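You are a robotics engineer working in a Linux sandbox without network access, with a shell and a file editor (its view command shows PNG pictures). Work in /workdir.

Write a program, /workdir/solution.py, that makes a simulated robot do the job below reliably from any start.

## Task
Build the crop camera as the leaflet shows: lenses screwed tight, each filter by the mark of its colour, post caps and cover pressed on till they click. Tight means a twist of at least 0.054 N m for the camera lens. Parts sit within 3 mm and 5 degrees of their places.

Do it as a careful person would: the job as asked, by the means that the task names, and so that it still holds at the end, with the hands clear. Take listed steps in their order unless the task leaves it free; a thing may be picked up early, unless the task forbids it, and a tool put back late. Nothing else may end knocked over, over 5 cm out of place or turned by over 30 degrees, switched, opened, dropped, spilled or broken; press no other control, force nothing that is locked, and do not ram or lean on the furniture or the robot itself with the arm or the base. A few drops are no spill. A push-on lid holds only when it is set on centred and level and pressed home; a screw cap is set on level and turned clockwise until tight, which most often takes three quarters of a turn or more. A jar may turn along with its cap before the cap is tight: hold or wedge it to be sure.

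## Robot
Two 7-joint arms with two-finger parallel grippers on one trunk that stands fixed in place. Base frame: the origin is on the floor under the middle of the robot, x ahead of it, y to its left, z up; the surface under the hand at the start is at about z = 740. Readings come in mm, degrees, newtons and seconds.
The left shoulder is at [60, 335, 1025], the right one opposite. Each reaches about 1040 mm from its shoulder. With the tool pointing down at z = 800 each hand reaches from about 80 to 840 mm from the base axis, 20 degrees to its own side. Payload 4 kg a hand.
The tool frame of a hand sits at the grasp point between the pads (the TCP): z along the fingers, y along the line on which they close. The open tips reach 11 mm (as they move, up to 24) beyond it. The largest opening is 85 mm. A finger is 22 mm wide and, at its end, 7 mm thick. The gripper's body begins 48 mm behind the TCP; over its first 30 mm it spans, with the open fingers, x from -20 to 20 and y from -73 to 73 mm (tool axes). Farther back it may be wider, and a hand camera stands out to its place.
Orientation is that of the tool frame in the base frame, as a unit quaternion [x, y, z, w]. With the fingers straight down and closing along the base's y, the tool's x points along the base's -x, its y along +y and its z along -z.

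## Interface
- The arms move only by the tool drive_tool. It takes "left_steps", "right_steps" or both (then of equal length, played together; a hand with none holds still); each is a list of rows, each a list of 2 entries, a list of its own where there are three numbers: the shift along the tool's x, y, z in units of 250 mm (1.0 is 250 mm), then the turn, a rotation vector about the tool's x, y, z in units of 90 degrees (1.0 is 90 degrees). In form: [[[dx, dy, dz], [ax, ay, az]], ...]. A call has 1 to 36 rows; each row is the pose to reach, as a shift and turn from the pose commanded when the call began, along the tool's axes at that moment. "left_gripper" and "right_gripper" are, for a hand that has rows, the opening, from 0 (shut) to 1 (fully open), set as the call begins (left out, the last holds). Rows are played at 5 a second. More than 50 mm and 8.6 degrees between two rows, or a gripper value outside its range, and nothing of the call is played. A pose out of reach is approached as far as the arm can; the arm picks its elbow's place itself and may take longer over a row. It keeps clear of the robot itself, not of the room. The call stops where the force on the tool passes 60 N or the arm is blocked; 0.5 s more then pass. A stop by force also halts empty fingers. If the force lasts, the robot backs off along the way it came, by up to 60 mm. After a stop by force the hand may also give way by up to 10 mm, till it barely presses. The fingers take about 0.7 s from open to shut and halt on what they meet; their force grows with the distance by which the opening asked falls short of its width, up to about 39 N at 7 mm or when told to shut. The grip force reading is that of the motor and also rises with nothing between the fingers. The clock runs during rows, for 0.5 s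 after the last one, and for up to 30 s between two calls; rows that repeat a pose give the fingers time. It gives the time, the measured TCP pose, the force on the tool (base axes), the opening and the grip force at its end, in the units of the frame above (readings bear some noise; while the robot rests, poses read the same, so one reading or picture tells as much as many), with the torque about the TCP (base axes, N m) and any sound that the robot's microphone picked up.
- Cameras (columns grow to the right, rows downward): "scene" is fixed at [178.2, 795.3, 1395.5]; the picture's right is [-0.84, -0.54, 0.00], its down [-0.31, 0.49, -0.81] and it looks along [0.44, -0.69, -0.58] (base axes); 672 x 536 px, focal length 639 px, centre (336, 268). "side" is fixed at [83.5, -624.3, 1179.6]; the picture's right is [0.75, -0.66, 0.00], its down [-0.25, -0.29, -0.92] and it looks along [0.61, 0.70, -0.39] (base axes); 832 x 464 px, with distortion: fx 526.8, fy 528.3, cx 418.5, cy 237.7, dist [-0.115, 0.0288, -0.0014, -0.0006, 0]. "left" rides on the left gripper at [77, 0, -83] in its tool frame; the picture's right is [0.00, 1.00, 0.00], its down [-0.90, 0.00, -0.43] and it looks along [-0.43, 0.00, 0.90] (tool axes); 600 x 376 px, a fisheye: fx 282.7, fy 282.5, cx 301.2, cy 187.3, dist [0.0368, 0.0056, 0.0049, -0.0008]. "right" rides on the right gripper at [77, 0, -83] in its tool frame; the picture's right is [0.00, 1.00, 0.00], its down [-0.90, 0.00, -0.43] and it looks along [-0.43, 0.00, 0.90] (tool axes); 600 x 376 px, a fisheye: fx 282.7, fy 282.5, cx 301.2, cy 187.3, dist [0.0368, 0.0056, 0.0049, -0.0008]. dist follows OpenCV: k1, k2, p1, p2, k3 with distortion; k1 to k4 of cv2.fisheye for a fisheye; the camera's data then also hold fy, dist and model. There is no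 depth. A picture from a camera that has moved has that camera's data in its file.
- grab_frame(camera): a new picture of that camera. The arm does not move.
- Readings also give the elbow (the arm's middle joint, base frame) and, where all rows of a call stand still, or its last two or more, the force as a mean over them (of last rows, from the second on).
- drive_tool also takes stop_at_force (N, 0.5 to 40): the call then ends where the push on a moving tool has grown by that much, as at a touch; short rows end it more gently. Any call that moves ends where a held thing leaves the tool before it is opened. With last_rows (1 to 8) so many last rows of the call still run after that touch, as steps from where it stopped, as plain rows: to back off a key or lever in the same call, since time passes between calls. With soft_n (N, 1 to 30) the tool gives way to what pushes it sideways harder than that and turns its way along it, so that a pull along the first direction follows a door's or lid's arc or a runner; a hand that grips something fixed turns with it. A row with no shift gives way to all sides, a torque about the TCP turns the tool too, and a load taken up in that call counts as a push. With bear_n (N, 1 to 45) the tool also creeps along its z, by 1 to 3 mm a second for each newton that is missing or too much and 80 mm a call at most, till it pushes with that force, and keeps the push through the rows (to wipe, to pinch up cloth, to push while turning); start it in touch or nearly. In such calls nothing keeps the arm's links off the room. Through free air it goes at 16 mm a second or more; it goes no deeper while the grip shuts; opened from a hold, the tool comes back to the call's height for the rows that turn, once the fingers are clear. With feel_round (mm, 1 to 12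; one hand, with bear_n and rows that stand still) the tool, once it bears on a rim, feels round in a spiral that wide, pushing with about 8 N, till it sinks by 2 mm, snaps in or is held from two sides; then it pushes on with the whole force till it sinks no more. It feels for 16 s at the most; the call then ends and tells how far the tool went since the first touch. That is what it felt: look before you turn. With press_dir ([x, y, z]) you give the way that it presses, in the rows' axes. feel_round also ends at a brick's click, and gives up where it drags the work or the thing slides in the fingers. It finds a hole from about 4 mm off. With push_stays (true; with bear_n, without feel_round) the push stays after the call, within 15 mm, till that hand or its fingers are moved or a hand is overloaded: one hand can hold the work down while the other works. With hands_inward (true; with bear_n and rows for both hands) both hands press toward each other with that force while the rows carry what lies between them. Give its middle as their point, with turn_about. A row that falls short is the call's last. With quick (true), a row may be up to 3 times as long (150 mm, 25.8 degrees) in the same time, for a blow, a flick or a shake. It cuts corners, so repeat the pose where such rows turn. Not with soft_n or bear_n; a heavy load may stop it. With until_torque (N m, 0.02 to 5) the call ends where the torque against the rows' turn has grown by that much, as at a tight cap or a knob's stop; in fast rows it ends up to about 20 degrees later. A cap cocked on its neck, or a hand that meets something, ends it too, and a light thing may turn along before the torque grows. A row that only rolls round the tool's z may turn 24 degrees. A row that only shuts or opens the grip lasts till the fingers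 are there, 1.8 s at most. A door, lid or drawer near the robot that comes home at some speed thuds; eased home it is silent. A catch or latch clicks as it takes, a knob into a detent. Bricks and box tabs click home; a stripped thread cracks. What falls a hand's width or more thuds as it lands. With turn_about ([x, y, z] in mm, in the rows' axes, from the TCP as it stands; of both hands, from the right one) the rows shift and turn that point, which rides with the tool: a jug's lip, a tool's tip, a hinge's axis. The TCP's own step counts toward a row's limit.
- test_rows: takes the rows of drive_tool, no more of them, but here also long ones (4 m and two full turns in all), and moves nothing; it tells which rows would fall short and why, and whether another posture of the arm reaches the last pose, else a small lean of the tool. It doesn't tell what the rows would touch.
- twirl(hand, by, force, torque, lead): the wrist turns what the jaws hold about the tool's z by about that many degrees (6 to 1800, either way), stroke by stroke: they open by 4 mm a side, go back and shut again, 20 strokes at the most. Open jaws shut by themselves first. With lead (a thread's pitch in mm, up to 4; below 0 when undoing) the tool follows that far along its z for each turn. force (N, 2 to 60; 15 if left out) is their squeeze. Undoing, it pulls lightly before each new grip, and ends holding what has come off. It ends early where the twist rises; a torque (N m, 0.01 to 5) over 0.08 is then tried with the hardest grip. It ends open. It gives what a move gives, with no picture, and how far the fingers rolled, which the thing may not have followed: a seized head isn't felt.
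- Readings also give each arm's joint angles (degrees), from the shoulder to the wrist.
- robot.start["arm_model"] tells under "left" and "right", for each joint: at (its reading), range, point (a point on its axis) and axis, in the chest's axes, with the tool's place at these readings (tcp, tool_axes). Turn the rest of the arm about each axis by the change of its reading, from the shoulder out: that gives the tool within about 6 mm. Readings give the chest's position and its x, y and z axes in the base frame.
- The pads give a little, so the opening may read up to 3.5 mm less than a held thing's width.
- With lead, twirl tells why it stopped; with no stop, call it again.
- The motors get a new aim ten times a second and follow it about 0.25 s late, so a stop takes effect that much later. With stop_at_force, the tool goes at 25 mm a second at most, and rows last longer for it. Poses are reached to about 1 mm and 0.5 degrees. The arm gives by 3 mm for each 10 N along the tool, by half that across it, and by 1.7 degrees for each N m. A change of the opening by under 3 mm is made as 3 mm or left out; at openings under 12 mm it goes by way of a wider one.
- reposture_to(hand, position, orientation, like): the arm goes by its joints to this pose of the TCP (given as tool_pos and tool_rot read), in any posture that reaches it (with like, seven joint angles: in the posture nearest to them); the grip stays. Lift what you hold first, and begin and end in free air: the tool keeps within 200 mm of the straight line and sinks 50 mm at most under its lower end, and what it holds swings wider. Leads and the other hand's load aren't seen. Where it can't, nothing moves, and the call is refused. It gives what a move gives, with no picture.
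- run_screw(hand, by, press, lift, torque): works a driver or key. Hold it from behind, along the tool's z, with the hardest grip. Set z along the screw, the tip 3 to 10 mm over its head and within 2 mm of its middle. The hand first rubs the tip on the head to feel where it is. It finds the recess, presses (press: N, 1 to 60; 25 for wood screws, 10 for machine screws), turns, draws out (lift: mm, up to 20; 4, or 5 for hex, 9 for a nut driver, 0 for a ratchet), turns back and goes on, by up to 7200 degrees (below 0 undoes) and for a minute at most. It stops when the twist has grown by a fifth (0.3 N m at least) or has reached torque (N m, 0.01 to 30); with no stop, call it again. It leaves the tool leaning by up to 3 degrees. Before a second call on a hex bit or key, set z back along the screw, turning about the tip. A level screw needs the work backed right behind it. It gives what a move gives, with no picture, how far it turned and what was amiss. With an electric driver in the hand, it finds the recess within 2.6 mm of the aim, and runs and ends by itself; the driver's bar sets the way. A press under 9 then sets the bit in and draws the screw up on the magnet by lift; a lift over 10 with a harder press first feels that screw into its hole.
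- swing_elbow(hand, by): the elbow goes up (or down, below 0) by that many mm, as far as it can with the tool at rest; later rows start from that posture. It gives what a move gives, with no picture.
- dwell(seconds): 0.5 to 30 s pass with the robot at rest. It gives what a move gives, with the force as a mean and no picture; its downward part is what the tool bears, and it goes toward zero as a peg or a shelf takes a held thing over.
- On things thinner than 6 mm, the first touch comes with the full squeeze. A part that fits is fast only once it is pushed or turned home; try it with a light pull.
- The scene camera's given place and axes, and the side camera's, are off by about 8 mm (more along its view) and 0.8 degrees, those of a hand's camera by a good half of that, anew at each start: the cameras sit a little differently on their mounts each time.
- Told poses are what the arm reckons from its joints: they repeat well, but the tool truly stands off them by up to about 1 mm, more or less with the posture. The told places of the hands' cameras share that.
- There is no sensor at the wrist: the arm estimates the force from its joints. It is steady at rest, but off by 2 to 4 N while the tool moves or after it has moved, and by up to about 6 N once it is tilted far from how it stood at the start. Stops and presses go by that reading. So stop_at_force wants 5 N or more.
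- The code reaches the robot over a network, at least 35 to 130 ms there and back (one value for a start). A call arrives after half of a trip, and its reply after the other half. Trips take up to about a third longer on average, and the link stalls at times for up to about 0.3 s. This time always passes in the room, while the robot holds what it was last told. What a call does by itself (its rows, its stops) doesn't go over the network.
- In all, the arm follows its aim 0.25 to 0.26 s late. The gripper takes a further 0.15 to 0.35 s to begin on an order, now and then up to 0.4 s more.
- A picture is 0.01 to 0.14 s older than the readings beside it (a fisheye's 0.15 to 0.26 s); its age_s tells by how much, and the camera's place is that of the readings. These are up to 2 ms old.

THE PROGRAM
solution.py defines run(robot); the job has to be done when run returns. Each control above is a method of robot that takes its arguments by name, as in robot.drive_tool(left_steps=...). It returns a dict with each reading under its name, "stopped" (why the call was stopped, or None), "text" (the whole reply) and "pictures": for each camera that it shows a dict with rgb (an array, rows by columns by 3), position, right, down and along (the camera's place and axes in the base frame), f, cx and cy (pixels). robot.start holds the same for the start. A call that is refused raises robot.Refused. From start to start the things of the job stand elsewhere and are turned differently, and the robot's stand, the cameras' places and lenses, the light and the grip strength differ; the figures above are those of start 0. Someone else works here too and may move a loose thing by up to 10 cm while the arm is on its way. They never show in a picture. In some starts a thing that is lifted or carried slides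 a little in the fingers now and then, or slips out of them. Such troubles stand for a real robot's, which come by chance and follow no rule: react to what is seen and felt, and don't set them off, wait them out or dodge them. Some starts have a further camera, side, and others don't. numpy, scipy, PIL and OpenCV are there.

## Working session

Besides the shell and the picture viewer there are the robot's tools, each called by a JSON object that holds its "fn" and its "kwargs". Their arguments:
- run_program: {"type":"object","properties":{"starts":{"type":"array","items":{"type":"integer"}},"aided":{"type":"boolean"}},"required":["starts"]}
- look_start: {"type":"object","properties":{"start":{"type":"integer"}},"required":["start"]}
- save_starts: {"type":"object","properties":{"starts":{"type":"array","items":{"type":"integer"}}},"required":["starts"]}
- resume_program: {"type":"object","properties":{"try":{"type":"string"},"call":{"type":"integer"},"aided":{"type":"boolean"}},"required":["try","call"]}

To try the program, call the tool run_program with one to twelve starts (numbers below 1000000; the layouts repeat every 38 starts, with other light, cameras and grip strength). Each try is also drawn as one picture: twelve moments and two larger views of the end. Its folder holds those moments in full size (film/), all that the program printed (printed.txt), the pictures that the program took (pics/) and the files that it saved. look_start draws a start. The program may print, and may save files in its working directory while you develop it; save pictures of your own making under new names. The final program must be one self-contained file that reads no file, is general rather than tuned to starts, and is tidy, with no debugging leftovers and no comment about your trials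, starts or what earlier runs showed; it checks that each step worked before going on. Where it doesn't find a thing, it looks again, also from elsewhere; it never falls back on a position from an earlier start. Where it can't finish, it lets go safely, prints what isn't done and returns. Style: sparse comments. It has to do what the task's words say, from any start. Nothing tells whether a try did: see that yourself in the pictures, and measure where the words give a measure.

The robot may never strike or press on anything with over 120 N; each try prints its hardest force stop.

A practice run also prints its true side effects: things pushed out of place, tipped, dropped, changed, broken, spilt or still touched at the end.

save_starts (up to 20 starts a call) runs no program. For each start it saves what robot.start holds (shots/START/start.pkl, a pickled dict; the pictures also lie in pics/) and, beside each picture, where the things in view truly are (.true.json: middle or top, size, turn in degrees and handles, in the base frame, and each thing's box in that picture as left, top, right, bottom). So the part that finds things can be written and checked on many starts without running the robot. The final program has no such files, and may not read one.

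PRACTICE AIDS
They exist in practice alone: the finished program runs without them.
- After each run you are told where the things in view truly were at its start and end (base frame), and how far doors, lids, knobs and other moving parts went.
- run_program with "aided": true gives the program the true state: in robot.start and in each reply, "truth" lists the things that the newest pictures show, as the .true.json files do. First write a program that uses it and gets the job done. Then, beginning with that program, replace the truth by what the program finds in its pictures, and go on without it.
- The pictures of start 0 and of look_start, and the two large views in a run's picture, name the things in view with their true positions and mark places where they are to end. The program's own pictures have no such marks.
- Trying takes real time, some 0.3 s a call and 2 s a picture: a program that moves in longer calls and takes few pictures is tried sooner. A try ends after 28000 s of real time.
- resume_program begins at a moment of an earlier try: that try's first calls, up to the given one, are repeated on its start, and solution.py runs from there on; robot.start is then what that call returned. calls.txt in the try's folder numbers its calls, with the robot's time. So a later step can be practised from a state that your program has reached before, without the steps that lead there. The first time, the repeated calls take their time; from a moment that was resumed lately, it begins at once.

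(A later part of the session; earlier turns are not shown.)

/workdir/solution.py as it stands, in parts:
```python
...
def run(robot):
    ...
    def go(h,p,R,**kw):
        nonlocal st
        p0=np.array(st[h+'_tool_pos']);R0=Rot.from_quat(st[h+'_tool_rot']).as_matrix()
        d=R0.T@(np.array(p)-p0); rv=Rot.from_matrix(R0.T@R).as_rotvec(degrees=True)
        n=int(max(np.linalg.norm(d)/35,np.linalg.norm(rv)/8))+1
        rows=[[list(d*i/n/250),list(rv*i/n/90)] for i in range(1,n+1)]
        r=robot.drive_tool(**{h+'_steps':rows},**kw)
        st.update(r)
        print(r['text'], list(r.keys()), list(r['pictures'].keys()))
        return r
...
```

View /workdir/v/a.png

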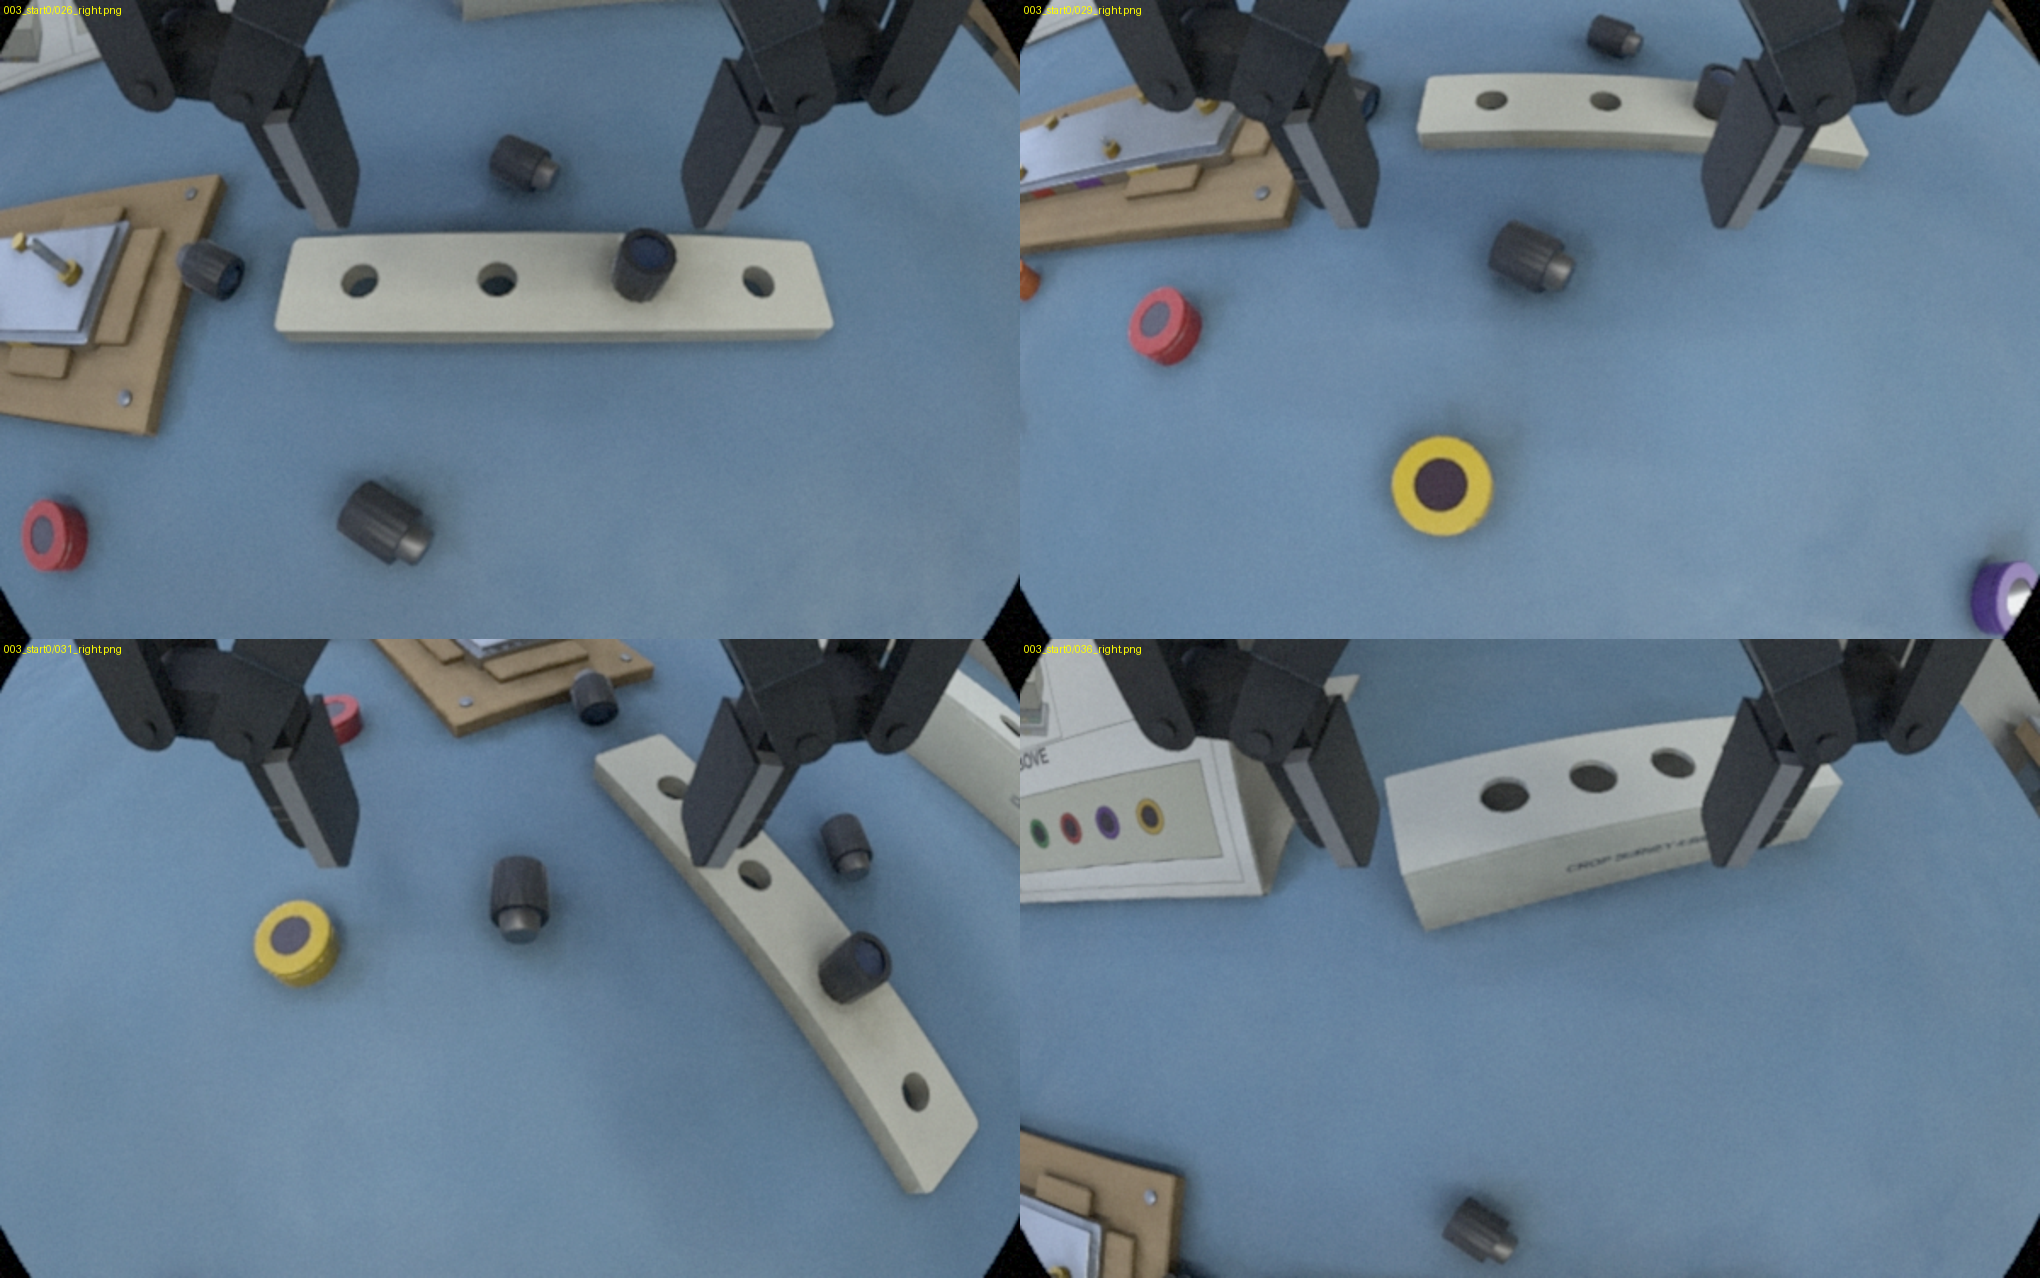

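```bash
cd /workdir; mkdir -p exp; cat > exp/base.py <<'E'
import numpy as np, time, pickle, cv2
from scipy.spatial.transform import Rotation as Rot
LOG=open('log.txt','w')
def log(*a):
    print(*a,file=LOG,flush=True)
np.set_printoptions(precision=2,suppress=True,linewidth=200)
R0=np.diag([-1.,1,-1])
def rot(ax,deg):
    ax=np.eye(3)['xyz'.index(ax)] if isinstance(ax,str) else np.array(ax,float)/np.linalg.norm(ax)
    return Rot.from_rotvec(ax*deg,degrees=True).as_matrix()
def down(yaw=0, pitch=0, roll=0):
    return rot('z',yaw)@rot('y',pitch)@rot('x',roll)@R0
class Arm:
    def __init__(s,robot,h):
        s.r=robot;s.h=h;s.read(robot.start);s.cp,s.cR=s.p.copy(),s.R.copy();s.shots=[]
    def read(s,r):
        h=s.h;s.last=r
        s.p=np.array(r[h+'_tool_pos']);s.R=Rot.from_quat(r[h+'_tool_rot']).as_matrix()
        s.F=np.array(r[h+'_force']);s.T=np.array(r[h+'_torque']);s.op=r[h+'_opening'];s.q=np.array(r[h+'_joint angles']);s.ff=r[h+'_finger_force']
    def extra(s,r):
        return [l for l in r['text'].split('\n') if not any(k in l for k in('_tool_pos','_tool_rot','_force:','_torque:','_opening:','joint angles','_elbow','chest ','allow a turn','time:'))]
    def note(s,tag,r):
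        log('%.1f'%r['time'],s.h[0],tag,'p',s.p,'err',s.p-s.cp,Rot.from_matrix(s.R@s.cR.T).as_rotvec(degrees=True),'F',s.F,'T',s.T,'op',s.op,s.ff,r['stopped'] or '',s.extra(r) or '')
    def go(s,p=None,R=None,step=35,astep=8,hold=0,grip=None,tag='',**kw):
        p=s.cp if p is None else np.array(p,float); R=s.cR if R is None else R
        d=s.cR.T@(p-s.cp); rv=Rot.from_matrix(s.cR.T@R).as_rotvec(degrees=True)
        n=int(max(np.linalg.norm(d)/step,np.linalg.norm(rv)/astep))+1
        rows=[[list(d*i/n/250),list(rv*i/n/90)] for i in range(1,n+1)]
        rows+=[rows[-1]]*hold
        if grip is not None: kw[s.h+'_gripper']=grip/85
        r=s.r.drive_tool(**{s.h+'_steps':rows},**kw)
        s.read(r); s.cp,s.cR=p.copy(),R.copy()
        s.note(tag,r)
        if r['stopped'] or 'out of reach' in r['text'] or 'bear_n' in kw or 'soft_n' in kw: s.cp,s.cR=s.p.copy(),s.R.copy()
        return r
    def call(s,name,**kw):
        r=getattr(s.r,name)(**kw); s.read(r); s.note(name,r)
        if name!='dwell': s.cp,s.cR=s.p.copy(),s.R.copy()
        return r
    def look(s,tag=''):
        r=s.r.grab_frame(camera=s.h); pic=r['pictures'][s.h]
        s.shots.append(dict(tag=tag,pic=pic,p=s.p,R=s.R,op=s.op,q=s.q,truth=r.get('truth'),hand=s.h))
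        return r
def dump(*arms):
    pickle.dump([x for a in arms for x in a.shots],open('shots.pkl','wb'))
def cam_at(arm,target,dist,R):
    ax=R@np.array([-0.43,0,0.9027]); c=np.array(target)-ax*dist
    return c-R@np.array([77,0,-83.]),R
E
cat > exp/e1.py <<'E'
def run(robot):
    L,R=Arm(robot,'left'),Arm(robot,'right')
    J=np.array([610,150,760.])
    for yaw,pitch,d in [(0,0,220),(0,25,170),(0,-20,190),(45,0,190),(90,0,190),(90,25,190),(135,0,190),(180,0,190),(180,25,170),(225,0,190),(270,0,190)]:
        L.go(*cam_at(L,J,d,down(yaw,pitch)),hold=2,tag=f'{yaw} {pitch}'); L.look('jig')
    L.go(R=down(180));L.go([500,300,900],down(90))
    for op in (85,60,44,26,18,0):
        L.go(grip=op,hold=5,tag='grip'); L.look('fing')
    L.go(grip=85,hold=3)
    for dx in (0.3,0.3,0.3,0.3,1,1,-0.3,-0.3,-0.3,-0.3,-1,-1,-3):
        L.go(L.cp+[dx,dx,dx],tag='small')
    for a in (0.2,0.2,0.2,0.2,-0.2,-0.2,-0.2,-0.2):
        L.go(R=rot('z',a)@L.cR,tag='smallrot')
    B=np.array([489,300,745.])
    for yaw,pitch,d in [(101,0,170),(101,25,170),(11,0,170),(11,25,150),(11,-20,150)]:
        L.go(*cam_at(L,B,d,down(yaw,pitch)),hold=2,tag=f'{yaw} {pitch}'); L.look('board')
    B=np.array([703,432,751.])
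    for yaw,pitch,d in [(40,0,170),(40,20,170),(90,0,170),(130,0,170),(130,20,160)]:
        L.go(*cam_at(L,B,d,down(yaw,pitch)),hold=2,tag=f'{yaw} {pitch}'); L.look('mount')
    L.go([450,400,950],down(45))
    for yaw,pitch,d in [(0,0,200),(0,-35,190),(-45,0,190),(30,-40,170)]:
        R.go(*cam_at(R,J,d,down(yaw,pitch)),hold=2,tag=f'{yaw} {pitch}'); R.look('jig')
    B=np.array([534,-74,749.])
    for yaw,pitch,d in [(0,0,150),(-30,25,130),(-30,-30,140),(-120,0,150),(-120,25,130),(-200,0,150)]:
        R.go(*cam_at(R,B,d,down(yaw,pitch)),hold=2,tag=f'{yaw} {pitch}'); R.look('lens')
    R.go(R.cp+[0,0,50],down(-90))
    B=np.array([836,-173,762.])
    for yaw,pitch,d in [(0,-10,230),(0,-30,190),(-60,-10,230)]:
        R.go(*cam_at(R,B,d,down(yaw,pitch)),hold=2,tag=f'{yaw} {pitch}'); R.look('cover')
    R.go([500,-350,900],down(0))
    for op in (85,60,44,26,18,0):
        R.go(grip=op,hold=5,tag='grip'); R.look('fing')
    dump(L,R)
E
cat exp/base.py exp/e1.py > solution.py
```

```text
(no output)
```

{"fn": "run_program", "kwargs": {"starts": [0]}}

```text
start 0: the program ran to its end; ended at 151 s after 119 calls; force stops 0; side effects: none; picture: runs/004_start0/film.png
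truly, at the start (base frame, mm): four-sensor board middle [489.0, 300.0, 745.0], turned -79.0 degrees; lens mount middle [703.0, 432.0, 751.0], turned -140.0 degrees; band filter middle [383.0, -147.0, 746.0], turned -127.0 degrees; band filter middle [513.0, 54.0, 746.0], turned 7.0 degrees; band filter middle [413.0, -228.0, 746.0], turned -161.0 degrees; band filter middle [468.0, -50.0, 746.0], turned -84.0 degrees; camera lens middle [616.0, 3.0, 751.0], turned -66.0 degrees; camera lens middle [659.0, -113.0, 749.0], turned -122.0 degrees; camera lens middle [610.0, -148.0, 754.0], turned -90.0 degrees; camera lens middle [534.0, -74.0, 749.0], turned -120.0 degrees; post cap middle [536.0, 161.0, 747.0], turned 108.0 degrees; post cap middle [468.0, 145.0, 747.0], turned 137.0 degrees; camera cover middle [836.0, -173.0, 762.0], turned 107.0 degrees; camera back middle [610.0, 150.0, 767.0], turned -90.0 degrees
truly, at the end (base frame, mm): four-sensor board middle [489.0, 300.0, 745.0], turned -79.0 degrees; lens mount middle [703.0, 432.0, 751.0], turned -140.0 degrees; band filter middle [383.0, -147.0, 746.0], turned -127.0 degrees; band filter middle [513.0, 54.0, 746.0], turned 7.0 degrees; band filter middle [413.0, -228.0, 746.0], turned -161.0 degrees; band filter middle [468.0, -50.0, 746.0], turned -84.0 degrees; camera lens middle [616.0, 3.0, 751.0], turned -66.0 degrees; camera lens middle [659.0, -113.0, 749.0], turned -122.0 degrees; camera lens middle [610.0, -148.0, 754.0], turned -90.0 degrees; camera lens middle [534.0, -74.0, 749.0], turned -120.0 degrees; post cap middle [536.0, 161.0, 747.0], turned 108.0 degrees; post cap middle [468.0, 145.0, 747.0], turned 137.0 degrees; camera cover middle [836.0, -173.0, 762.0], turned 107.0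 degrees; camera back middle [610.0, 150.0, 767.0], turned -90.0 degrees
```

```bash
cd /workdir; sed -e "s/'[a-z]*_finger_force[^']*',\? \?//g" -e 's/  */ /g' runs/004_start0/log.txt | cut -c1-230
```

```text
2.6 l 0 0 p [592.3 150.5 875.6] err [-0.1 0.5 0.01] [ 0.11 0. -0.11] F [ 1.3 -2. -2. ] T [ 0.26 0.13 -0.01] op 85.1 0.1 ['left_mean force: [1.09, -1.9, -2.36]', 'right_mean force: [-0.02, -0.04, 0.3]']
5.2 l 0 25 p [643.3 151.4 819.7] err [-0.01 1.4 -2.51] [-0.2 -1.1 0.16] F [-0.3 0.8 0.9] T [ 0.19 0.08 -0.03] op 85.1 0.0 ['left_mean force: [-0.18, 1.01, 0.86]', 'right_mean force: [0.86, -0.23, -0.3]']
8.2 l 0 -20 p [574.9 150.2 841.6] err [-0.41 0.2 0.03] [ 0.25 -0.04 -0.07] F [ 0.8 -1.7 0.9] T [0.22 0.29 0.08] op 85.1 0.1 ['left_mean force: [0.59, -1.95, 0.52]', 'right_mean force: [0.38, 0.75, 0.11]']
10.8 l 45 0 p [606.7 147. 848.5] err [ 0.02 0.32 -0.01] [0. 0. 0.03] F [-1.3 -3. -0.5] T [ 0.45 -0.04 0.07] op 85.1 0.2 ['left_mean force: [-1.24, -2.64, -0.59]', 'right_mean force: [0.41, 0.51, -0.59]']
13.1 l 90 0 p [610.2 146. 848.6] err [0.2 0.7 0.09] [ 0. 0.16 -0.08] F [ 1.2 -1. -0.3] T [ 0.28 0.31 -0.01] op 85.1 0.0 ['left_mean force: [1.32, -0.97, -0.15]', 'right_mean force: [0.65, 0.49, -0.58]']
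15.0 l 90 25 p [609.9 183.3 842.8] err [-0.1 0.15 0.59] [-0.16 0.16 -0.04] F [ 1.3 -3. -0.2] T [ 0.5 0.24 -0.26] op 85.1 0.0 ['left_mean force: [1.15, -2.65, 0.01]', 'right_mean force: [0.41, 1.07, -1.36]']
17.6 l 135 0 p [613. 146.9 848.8] err [-0.32 0.22 0.29] [-0.04 -0.11 -0.03] F [-0.2 -2. 0.4] T [ 0.44 0.04 -0.03] op 85.1 0.1 ['left_mean force: [0.28, -1.55, 0.41]', 'right_mean force: [0.29, 0.09, -1.64]']
19.9 l 180 0 p [614.6 150.5 848.4] err [-0.1 0.5 -0.11] [-0.11 0. 0.11] F [ 0.3 -2.2 0.4] T [ 0.33 0.24 -0.08] op 85.1 0.1 ['left_mean force: [0.33, -1.77, 0.34]', 'right_mean force: [0.34, 0.28, -1.47]']
21.9 l 180 25 p [576.5 150.4 822.4] err [-0.19 0.4 0.19] [0.11 0.04 0.02] F [-0.2 -0.7 1.3] T [0.09 0.09 0.02] op 85.1 0.0 ['left_mean force: [-0.37, -0.72, 0.98]', 'right_mean force: [1.02, 1.38, -1.92]']
24.4 l 225 0 p [613. 154.1 848.5] err [-0.32 0.78 -0.01] [ 0.06 0.15 -0.08] F [ 0.2 -0.8 -1.4] T [ 0.24 0.22 -0.05] op 85.1 0.2 ['left_mean force: [0.33, -0.9, -1.05]', 'right_mean force: [0.83, 0.7, -1.21]']
26.8 l 270 0 p [609.6 155.1 849. ] err [-0.4 0.4 0.49] [-0.08 -0.24 0. ] F [-0.6 -2.6 0.9] T [ 0.54 -0.07 -0.05] op 85.1 0.1 ['left_mean force: [-0.81, -2.42, 1.08]', 'right_mean force: [1.02, 0.84, -0.79]']
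29.9 l p [609.9 155.2 848.8] err [-0.1 0.5 0.29] [0.23 0.11 0.11] F [-0.2 -2.7 0. ] T [ 0.59 0.1 -0.12] op 85.1 0.2 
33.0 l p [499.7 300.6 900.1] err [-0.3 0.6 0.1] [0. 0. 0.] F [ 0.1 -2. -1.3] T [ 0.4 0.12 -0.17] op 85.1 0.2 
34.8 l grip p [499.8 300.6 900.2] err [-0.2 0.6 0.2] [0. 0. 0.16] F [-0.7 -1.5 -1.1] T [ 0.42 0.02 -0.11] op 85.1 0.1 ['left_mean force: [-0.65, -1.58, -1.15]', 'right_mean force: [0.69, -0.76, -1.36]']
37.1 l grip p [499.8 300.5 900.2] err [-0.2 0.5 0.2] [0. 0. 0.16] F [-0.7 -1.5 -1.2] T [ 0.41 0.02 -0.1 ] op 60.5 0.1 ['left_mean force: [-0.65, -1.57, -1.14]', 'right_mean force: [0.65, -0.76, -1.35]']
39.5 l grip p [499.8 300.5 900.2] err [-0.2 0.5 0.2] [0. 0. 0.16] F [-0.7 -1.5 -1.1] T [ 0.42 0.02 -0.11] op 44.4 0.1 ['left_mean force: [-0.63, -1.57, -1.11]', 'right_mean force: [0.68, -0.79, -1.42]']
41.8 l grip p [499.8 300.5 900.2] err [-0.2 0.5 0.2] [0. 0. 0.16] F [-0.6 -1.6 -1.2] T [ 0.42 0.03 -0.11] op 26.5 0.1 ['left_mean force: [-0.62, -1.57, -1.12]', 'right_mean force: [0.68, -0.81, -1.4]']
44.1 l grip p [499.8 300.5 900.2] err [-0.2 0.5 0.2] [0. 0. 0.16] F [-0.6 -1.5 -1.1] T [ 0.41 0.03 -0.11] op 18.4 0.1 ['left_mean force: [-0.62, -1.55, -1.13]', 'right_mean force: [0.66, -0.84, -1.47]']
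46.5 l grip p [499.8 300.5 900.2] err [-0.2 0.5 0.2] [0. 0. 0.16] F [-0.6 -1.4 -1.2] T [ 0.4 0.02 -0.11] op 0.0 28.6 ['left_mean force: [-0.64, -1.54, -1.13]', 'right_mean force: [0.63, -0.83, -1.49]']
49.0 l p [499.8 300.5 900.2] err [-0.2 0.5 0.2] [0. 0. 0.16] F [-0.7 -1.5 -1.2] T [ 0.42 0.02 -0.11] op 85.1 0.1 ['left_mean force: [-0.66, -1.52, -1.12]', 'right_mean force: [0.61, -0.81, -1.51]']
49.8 l small p [499.8 300.5 900.2] err [-0.5 0.2 -0.1] [0. 0. 0.16] F [-0.6 -1.5 -1.2] T [ 0.41 0.02 -0.12] op 85.1 0.1 
50.6 l small p [499.8 300.5 900.2] err [-0.8 -0.1 -0.4] [0. 0. 0.16] F [-0.7 -1.5 -1.2] T [ 0.42 0.02 -0.11] op 85.1 0.1 
51.5 l small p [500.6 301.4 900.3] err [-0.3 0.5 -0.6] [0. 0. 0.16] F [-1.1 -1.5 -0.8] T [ 0.25 -0.22 -0.09] op 85.1 0.0 
52.3 l small p [500.6 301.3 901.4] err [-0.6 0.1 0.2] [0. 0. 0.16] F [-0.8 -1.8 -1. ] T [ 0.29 -0.04 -0.26] op 85.1 0.0 
53.1 l small p [502.5 302.3 902.8] err [0.3 0.1 0.6] [0. 0. 0.16] F [-0.6 -2.3 -2. ] T [ 0.24 -0.05 -0.04] op 85.1 0.1 
53.9 l small p [502.7 303.8 903.5] err [-0.5 0.6 0.3] [0. 0. 0.16] F [-0.4 -1.2 -2. ] T [ 0.18 0.2 -0.04] op 85.1 0.0 
54.7 l small p [502.7 303.8 903.5] err [-0.2 0.9 0.6] [0. 0. 0.16] F [-0.4 -1.2 -2.1] T [ 0.16 0.2 -0.05] op 85.1 0.1 
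55.5 l small p [501.8 303. 902.3] err [-0.8 0.4 -0.3] [0. 0. 0.16] F [-0.8 -1.6 -2.2] T [ 0.21 0.05 -0.02] op 85.1 0.0 
56.3 l small p [501.9 303.1 902.4] err [-0.4 0.8 0.1] [0. 0. 0.16] F [-0.8 -1.6 -2.3] T [ 0.22 0.03 -0.01] op 85.1 0.2 
57.1 l small p [501.6 301.8 902.5] err [-0.4 -0.2 0.5] [0. 0. 0.16] F [-0.6 -2.1 -1.3] T [ 0.31 0.03 -0.08] op 85.1 0.0 
57.9 l small p [500.4 301.2 901.3] err [-0.6 0.2 0.3] [0. 0. 0.16] F [ 0.2 -0.7 -0.5] T [0.28 0.01 0.02] op 85.1 0.0 
58.8 l small p [499.7 300.6 900.3] err [-0.3 0.6 0.3] [0. 0. 0.16] F [-0.5 -0.9 -1.4] T [ 0.26 -0.12 0.05] op 85.1 0.0 
59.6 l small p [496.7 297.5 897.5] err [-0.3 0.5 0.5] [0. 0. 0.16] F [-0.5 -0.8 -0.9] T [ 0.18 0.04 -0.03] op 85.1 0.0 
60.4 l smallrot p [496.6 297.5 897.6] err [-0.4 0.5 0.6] [ 0. 0. -0.04] F [-0.4 -0.6 -1. ] T [ 0.16 0.04 -0.02] op 85.1 0.0 
61.2 l smallrot p [496.6 297.5 897.5] err [-0.4 0.5 0.5] [0. 0. 0.25] F [-0.5 -1.1 -1.5] T [ 0.27 0.05 -0.05] op 85.1 0.1 
62.0 l smallrot p [496.6 297.5 897.6] err [-0.4 0.5 0.6] [0. 0. 0.05] F [-0.6 -1.2 -1.5] T [ 0.27 0.05 -0.05] op 85.1 0.1 
62.8 l smallrot p [496.6 297.5 897.5] err [-0.4 0.5 0.5] [ 0. 0. -0.15] F [-0.3 -1.2 -1.4] T [ 0.29 0.07 -0.06] op 85.1 0.0 
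63.6 l smallrot p [496.6 297.5 897.6] err [-0.4 0.5 0.6] [0. 0. 0.05] F [-0.4 -1.2 -1.4] T [ 0.28 0.07 -0.04] op 85.1 0.1 
64.4 l smallrot p [496.6 297.5 897.6] err [-0.4 0.5 0.6] [0. 0. 0.25] F [-0.4 -1.2 -1.5] T [ 0.28 0.06 -0.05] op 85.1 0.0 
65.2 l smallrot p [496.6 297.5 897.5] err [-0.4 0.5 0.5] [0. 0. 0.45] F [-0.4 -1.1 -1.5] T [ 0.26 0.06 -0.05] op 85.1 0.1 
66.1 l smallrot p [496.6 297.6 897.6] err [-0.4 0.6 0.6] [0. 0. 0.08] F [-0.6 -1.1 -1.8] T [ 0.24 -0.04 -0.03] op 85.1 0.1 
67.7 l 101 0 p [487.9 304. 815.7] err [-0.36 0.17 0.24] [ 0.27 -0.22 0.03] F [-0.1 -1.7 1. ] T [ 0.28 0.08 -0.07] op 85.1 0.1 ['left_mean force: [-0.05, -1.48, 0.25]', 'right_mean force: [0.66, -0.79, -2.07]']
69.6 l 101 25 p [482.1 333.5 807.1] err [-0.54 0.8 -0.11] [0.05 0.12 0.03] F [ 1.4 -1.9 1.3] T [ 0.32 0.28 -0.04] op 85.1 0.0 ['left_mean force: [1.12, -2.04, 0.87]', 'right_mean force: [0.2, 0.12, -0.91]']
73.1 l 11 0 p [492.8 301. 816.4] err [-0.03 0.26 0.94] [-0.09 -0.24 0.02] F [1.3 0.1 0.3] T [ 0.1 0.29 -0.13] op 85.1 0.0 ['left_mean force: [1.05, -0.04, 0.39]', 'right_mean force: [1.38, -0.07, -0.39]']
75.1 l 11 25 p [521.7 306.8 787.5] err [-0.16 0.41 0.29] [-0.25 0.03 0.1 ] F [ 1.4 0.6 -0.7] T [ 0.14 0.28 -0.04] op 85.1 0.1 ['left_mean force: [1.08, 0.45, -1.09]', 'right_mean force: [0.15, -0.58, -0.8]']
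77.8 l 11 -20 p [482.7 298.9 798.7] err [-0.24 0.08 0.18] [ 0.03 -0.02 0.08] F [-0.4 -2.3 -0.4] T [0.33 0.1 0.13] op 85.1 0.0 ['left_mean force: [-0.63, -2.1, -0.26]', 'right_mean force: [1.25, -0.23, -2.18]']
80.8 l 40 0 p [705.3 434.9 821.3] err [-0.69 0.39 -0.16] [ 0.25 -0.03 0.13] F [ 1.4 -2. -0.3] T [0.42 0.26 0.1 ] op 85.1 0.1 ['left_mean force: [1.46, -1.55, -0.06]', 'right_mean force: [0.83, -0.19, 0.51]']
82.7 l 40 20 p [717. 445.3 818.4] err [-7.27 -4.55 2.52] [ 4.59 -5.24 0.24] F [ 1.4 -0.6 -0.4] T [ 0.19 0.17 -0.11] op 85.1 0.0 ['left hand out of reach, approached as far as the arm can: row 3 (row 3: joint 4 at its end (1 is at 
85.4 l 90 0 p [703. 435.9 821.5] err [0. 0. 0.04] [-0.16 -0.32 0. ] F [-0.2 0. -2. ] T [ 0.02 -0.06 -0.12] op 85.1 0.0 ['left_mean force: [-0.38, -0.04, -1.98]', 'right_mean force: [0.95, 0.09, -0.45]']
87.8 l 130 0 p [700.8 435.2 821.5] err [0.31 0.21 0.04] [-0.01 0.26 -0.16] F [ 0.1 -2.5 -2.2] T [ 0.42 0. -0.03] op 85.1 0.0 ['left_mean force: [0.12, -2.55, -1.81]', 'right_mean force: [0.92, 0.16, -0.42]']
89.5 l 130 20 p [684.4 453.8 805.7] err [-0.14 -0.2 -0.22] [-0.28 -0.21 -0.11] F [ 1.5 -1. -1.2] T [ 0.12 0.21 -0.03] op 85.1 0.1 ['left_mean force: [1.63, -1.26, -0.47]', 'right_mean force: [1.59, 0.81, -1.16]']
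92.4 l p [449.2 401.6 950.5] err [-0.8 1.6 0.5] [-0.17 -0.19 -0.08] F [ 2.1 -0.2 -0.7] T [ 0.08 0.44 -0.08] op 85.1 0.1 
96.5 r 0 0 p [600.1 149.3 857.7] err [-0.9 -0.7 0.16] [ 0.11 -0.11 -0.11] F [-0.2 0.6 0.2] T [-0.12 -0.07 0.29] op 85.1 0.1 ['left_mean force: [1.66, -0.57, -1.01]', 'right_mean force: [0.26, 0.52, 0.21]']
99.2 r 0 -35 p [555.1 150.1 830.2] err [-0.28 0.1 0.39] [0.11 0.09 0.03] F [ 1.1 -2. 0.8] T [0.12 0.18 0.4 ] op 85.1 0.1 ['left_mean force: [1.37, -0.64, -0.83]', 'right_mean force: [1.65, -1.8, 0.38]']
101.8 r -45 0 p [603.8 152.6 848. ] err [-2.88 -0.72 -0.51] [ 0.16 -0.81 0.95] F [ 1. 0.3 -1.2] T [-0.06 0.1 0.36] op 85.1 0.1 ['right hand out of reach, approached as far as the arm can: row 9 (row 9: joint 4 at its end (1 is at 
105.9 r 30 -40 p [573.5 128.6 816.2] err [ 0.14 -0.25 -0.28] [-0.34 -0.15 -0.17] F [ 1.4 -1.2 0.9] T [0.07 0.38 0.43] op 85.1 0.1 ['left_mean force: [0.38, -1.31, 0.42]', 'right_mean force: [0.96, -0.84, 0.79]']
108.8 r 0 0 p [546.1 -74.3 802.3] err [-0.4 -0.3 0.89] [-0.11 -0.34 0.11] F [ 1. -0.7 -1.2] T [-0.03 0.13 0.17] op 85.1 0.0 ['left_mean force: [0.59, -1.61, 0.92]', 'right_mean force: [0.92, -1.13, -0.58]']
110.9 r -30 25 p [563.3 -91.4 771.7] err [ 0.17 -0.58 0.48] [-0.18 -0.19 -0.02] F [1.6 1.4 0.7] T [-0.33 0.23 0.41] op 85.1 0.1 ['left_mean force: [0.56, -1.55, 1.05]', 'right_mean force: [1.46, 1.11, 0.22]']
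113.4 r -30 -30 p [527.8 -70.9 795.5] err [-0.02 -0.47 0.53] [-0.1 -0.35 -0.01] F [ 0.6 -2.3 -0.3] T [0.27 0.04 0.22] op 85.1 0.0 ['left_mean force: [0.71, -1.22, 0.52]', 'right_mean force: [0.84, -2.32, -0.4]']
117.0 r -120 0 p [527.6 -85.1 802.1] err [-0.15 -0.27 0.7 ] [-0.18 -0.37 0. ] F [ 1.5 -0.3 -1. ] T [-0.11 0.13 0.28] op 85.1 0.0 ['left_mean force: [0.63, -1.05, -0.08]', 'right_mean force: [1.26, -0.27, -1.0]']
118.9 r -120 25 p [ 517.9 -103.4 771.6] err [ 0.72 -0.27 0.38] [-0.36 -0.14 -0.01] F [ 0.1 0.5 -0.6] T [-0.17 0.09 0.24] op 85.1 0.0 ['left_mean force: [0.11, -1.49, -0.43]', 'right_mean force: [-0.27, 0.31, -0.36]']
122.2 r -200 0 p [522. -69.6 801.7] err [-0.25 0.12 0.3 ] [-0.29 -0.3 0.08] F [ 1.1 -0.5 -0.3] T [0. 0.21 0.01] op 85.1 0.0 ['left_mean force: [-0.56, -1.75, -0.42]', 'right_mean force: [0.67, -0.88, -0.02]']
125.8 r p [522.3 -69.6 852.2] err [0.05 0.12 0.8 ] [-0.08 -0.41 -0. ] F [-0.5 -1. 0.5] T [ 0.08 -0.1 0.35] op 85.1 0.1 
129.2 r 0 -10 p [ 792.1 -173.4 881.6] err [-0.69 -0.4 0.68] [-0.23 -0.44 -0.02] F [-0.7 0.3 1.6] T [-0.01 0.03 0.16] op 85.1 0.0 ['left_mean force: [-0.65, -1.52, -0.17]', 'right_mean force: [-0.06, -0.16, 1.23]']
131.2 r 0 -30 p [ 787.7 -173.3 837.8] err [ 0.03 -0.3 1.5 ] [-0.14 -0.13 0.08] F [-0.3 -0.4 1.8] T [-0.15 -0.05 0.24] op 85.1 0.1 ['left_mean force: [-0.64, -1.43, -0.26]', 'right_mean force: [0.48, -1.18, 0.59]']
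133.7 r -60 -10 p [ 806.8 -144.8 870.2] err [ -7.6 -9.22 -10.72] [-2.6 -4.84 14.87] F [ 0.4 -0.3 1. ] T [-0.07 0.04 0.16] op 85.1 0.1 ['right hand out of reach, approached as far as the arm can: row 7 (row 7: joint 4 at its end (1
137.2 r p [ 499.5 -350.7 901.2] err [-0.5 -0.7 1.2] [-0.11 -0.23 -0.11] F [ 1.1 -1.3 -1.6] T [0.21 0.22 0.19] op 85.1 0.0 
139.0 r grip p [ 500.2 -350.6 901. ] err [ 0.2 -0.6 1. ] [-0.23 -0.11 -0.23] F [ 0.7 -0.4 -1. ] T [0.11 0.18 0.24] op 85.1 0.2 ['left_mean force: [0.63, -0.7, -0.88]', 'right_mean force: [0.72, -0.41, -1.02]']
141.4 r grip p [ 500.2 -350.6 901.1] err [ 0.2 -0.6 1.1] [-0.23 -0.11 -0.23] F [ 0.8 -0.4 -1. ] T [0.11 0.2 0.25] op 60.0 0.0 ['left_mean force: [0.62, -0.69, -0.9]', 'right_mean force: [0.76, -0.4, -1.02]']
143.7 r grip p [ 500.2 -350.6 901.1] err [ 0.2 -0.6 1.1] [-0.23 -0.11 -0.23] F [ 0.7 -0.4 -1. ] T [0.12 0.2 0.24] op 43.9 0.1 ['left_mean force: [0.62, -0.69, -0.89]', 'right_mean force: [0.78, -0.41, -1.03]']
146.0 r grip p [ 500.2 -350.6 901.1] err [ 0.2 -0.6 1.1] [-0.23 -0.11 -0.23] F [ 0.8 -0.5 -1. ] T [0.12 0.2 0.24] op 26.0 0.0 ['left_mean force: [0.6, -0.69, -0.9]', 'right_mean force: [0.77, -0.45, -0.99]']
148.4 r grip p [ 500.2 -350.6 901.1] err [ 0.2 -0.6 1.1] [-0.23 -0.11 -0.23] F [ 0.8 -0.6 -1. ] T [0.13 0.19 0.23] op 17.9 0.0 ['left_mean force: [0.58, -0.68, -0.91]', 'right_mean force: [0.75, -0.5, -0.99]']
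150.7 r grip p [ 500.2 -350.6 901.1] err [ 0.2 -0.6 1.1] [-0.23 -0.11 -0.23] F [ 0.7 -0.5 -1. ] T [0.15 0.19 0.24] op 0.0 29.9 ['left_mean force: [0.58, -0.67, -0.9]', 'right_mean force: [0.73, -0.52, -0.96]']
```

```bash
cd /workdir; cat > tools/c1.py <<'E'
import pickle,numpy as np
from scipy.spatial.transform import Rotation as Rot
np.set_printoptions(precision=2,suppress=True,linewidth=200)
S=pickle.load(open('runs/004_start0/shots.pkl','rb'))
for i,s in enumerate(S):
    if s['tag']=='fing' and s['op']<80: continue
    p=s['pic'];C=np.array([p['right'],p['down'],p['along']]).T
    print(i,s['hand'][0],s['tag'],s['R'].T@(p['position']-s['p']),Rot.from_matrix(s['R'].T@C).as_euler('xyz',degrees=True),p['age_s'])
for k in range(0,8):
    st=pickle.load(open(f'shots/{k}/start.pkl','rb'))
    o=[]
    for h in('left','right'):
        p=st['pictures'][h];R=Rot.from_quat(st[h+'_tool_rot']).as_matrix();C=np.array([p['right'],p['down'],p['along']]).T
        o+=[R.T@(p['position']-st[h+'_tool_pos']),Rot.from_matrix(R.T@C).as_euler('xyz',degrees=True),p['f'],p['cx'],p['cy'],p['rgb'].shape[:2]]
    print(*o)
E
python3 tools/c1.py | awk 'NR%3==1 || NR>40'
```

```text
0 l jig [ 77.3   -0.09 -82.6 ] [-25.45  -0.1   89.97] 0.213
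3 l jig [ 77.     0.39 -82.6 ] [-25.52   0.02  90.09] 0.197
6 l jig [ 76.87   0.25 -82.66] [-25.47   0.12  90.12] 0.198
9 l jig [ 76.35   0.03 -82.88] [-25.39   0.07  90.11] 0.212
17 l board [ 76.72   0.07 -82.59] [-25.48   0.11  90.11] 0.201
20 l board [ 76.72   0.12 -82.45] [-25.41   0.06  90.04] 0.202
23 l mount [ 76.88  -0.06 -82.38] [-25.53  -0.04  90.04] 0.2
26 l mount [ 76.45   0.24 -82.57] [-25.53  -0.05  90.  ] 0.214
29 r jig [ 77.18   0.95 -84.42] [-25.57   0.01  90.05] 0.187
32 r lens [ 76.97   0.94 -84.43] [-25.42   0.05  89.98] 0.185
35 r lens [ 78.41   0.14 -83.76] [-25.49  -0.06  90.01] 0.196
38 r cover [ 75.57   1.07 -83.75] [-25.51   0.    90.04] 0.187
[ 77.2   -0.35 -82.7 ] [-25.48   0.03  89.98] 282.7 301.2 187.3 (376, 600) [ 76.1    0.95 -84.5 ] [-25.51  -0.01  90.  ] 282.7 301.2 187.3 (376, 600)
[ 76.73  -0.33 -82.85] [-25.4    0.02  89.95] 282.7 301.2 187.3 (376, 600) [ 77.8   0.4 -84.1] [-25.42   0.06  89.91] 282.7 301.2 187.3 (376, 600)
[ 77.    0.4 -82.8] [-25.54   0.08  90.08] 282.7 301.2 187.3 (376, 600) [ 76.4  -1.2 -84.4] [-25.53   0.03  90.07] 282.7 301.2 187.3 (376, 600)
[ 76.54  -0.05 -82.55] [-25.48   0.04  89.91] 282.7 301.2 187.3 (376, 600) [ 77.7    0.04 -84.1 ] [-25.52   0.02  89.92] 282.7 301.2 187.3 (376, 600)
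[ 76.6   0.3 -82.9] [-25.53   0.02  90.03] 282.7 301.2 187.3 (376, 600) [ 77.5   -0.85 -83.9 ] [-25.58  -0.05  90.04] 282.7 301.2 187.3 (376, 600)
[ 76.6    0.05 -82.6 ] [-25.4   -0.03  90.03] 282.7 301.2 187.3 (376, 600) [ 77.03  -1.25 -84.45] [-25.37  -0.    90.06] 282.7 301.2 187.3 (376, 600)
```

```bash
cd /workdir; cat > tools/vis.py <<'E'
import pickle,numpy as np,cv2
from scipy.spatial.transform import Rotation as Rot
from scipy.optimize import least_squares
np.set_printoptions(precision=2,suppress=True,linewidth=200)
def rv(v): return Rot.from_rotvec(v,degrees=True).as_matrix()
class Cam:
    def __init__(s,pic,he=np.zeros(6),pose=None):
        s.pic=pic;s.img=pic['rgb']
        C=np.array([pic['right'],pic['down'],pic['along']]).T
        u,_,vt=np.linalg.svd(C);C=u@vt;c=np.array(pic['position'],float)
        if pose is not None: c,C=pose
        s.c=c+C@he[:3];s.C=C@rv(he[3:])
    def proj(s,P):
        p=s.pic;X=(np.asarray(P,float)-s.c)@s.C;r=np.hypot(X[...,0],X[...,1])+1e-9;t=np.arctan2(r,X[...,2]);k=p['dist'];t2=t*t
        d=t*(1+t2*(k[0]+t2*(k[1]+t2*(k[2]+t2*k[3]))))/r
        return np.stack([p['f']*d*X[...,0]+p['cx'],p['fy']*d*X[...,1]+p['cy']],-1)
    def ray(s,uv):
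        p=s.pic;uv=np.asarray(uv,float);x=(uv[...,0]-p['cx'])/p['f'];y=(uv[...,1]-p['cy'])/p['fy'];d=np.hypot(x,y)+1e-9;t=d.copy();k=p['dist']
        for _ in range(8): t2=t*t;t=d/(1+t2*(k[0]+t2*(k[1]+t2*(k[2]+t2*k[3]))))
        return np.stack([np.sin(t)*x/d,np.sin(t)*y/d,np.cos(t)],-1)@s.C.T
    def plane(s,o,ex,ey,xr,yr,res=0.25,gamma=1,grid=10):
        xs=np.arange(xr[0],xr[1],res);ys=np.arange(yr[1],yr[0],-res)
        P=np.array(o,float)+xs[None,:,None]*np.array(ex,float)+ys[:,None,None]*np.array(ey,float)
        uv=s.proj(P).astype(np.float32);im=cv2.remap(s.img,uv[...,0],uv[...,1],cv2.INTER_CUBIC)
        im=((im/255.)**gamma*255).astype(np.uint8)
        if grid:
            for x in np.arange(np.ceil(xr[0]/grid)*grid,xr[1],grid):
                for y in np.arange(np.ceil(yr[0]/grid)*grid,yr[1],grid):
                    cv2.circle(im,(int(round((x-xr[0])/res)),int(round((yr[1]-y)/res))),1,(255,0,255) if x and y else (255,255,0),-1)
        return im
def save(f,im): cv2.imwrite(f,im[...,::-1])
E
cat > tools/c2.py <<'E'
import sys;sys.path.insert(0,'tools')
from vis import *
S=pickle.load(open('runs/004_start0/shots.pkl','rb'))
ims=[Cam(S[i]['pic']).plane([610,150,760],[0,-1,0],[1,0,0],(-145,145),(-60,60),0.2,0.8) for i in (1,8)]
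save('v/a.png',np.vstack(ims))
E
python3 tools/c2.py
```

```text
(no output)
```

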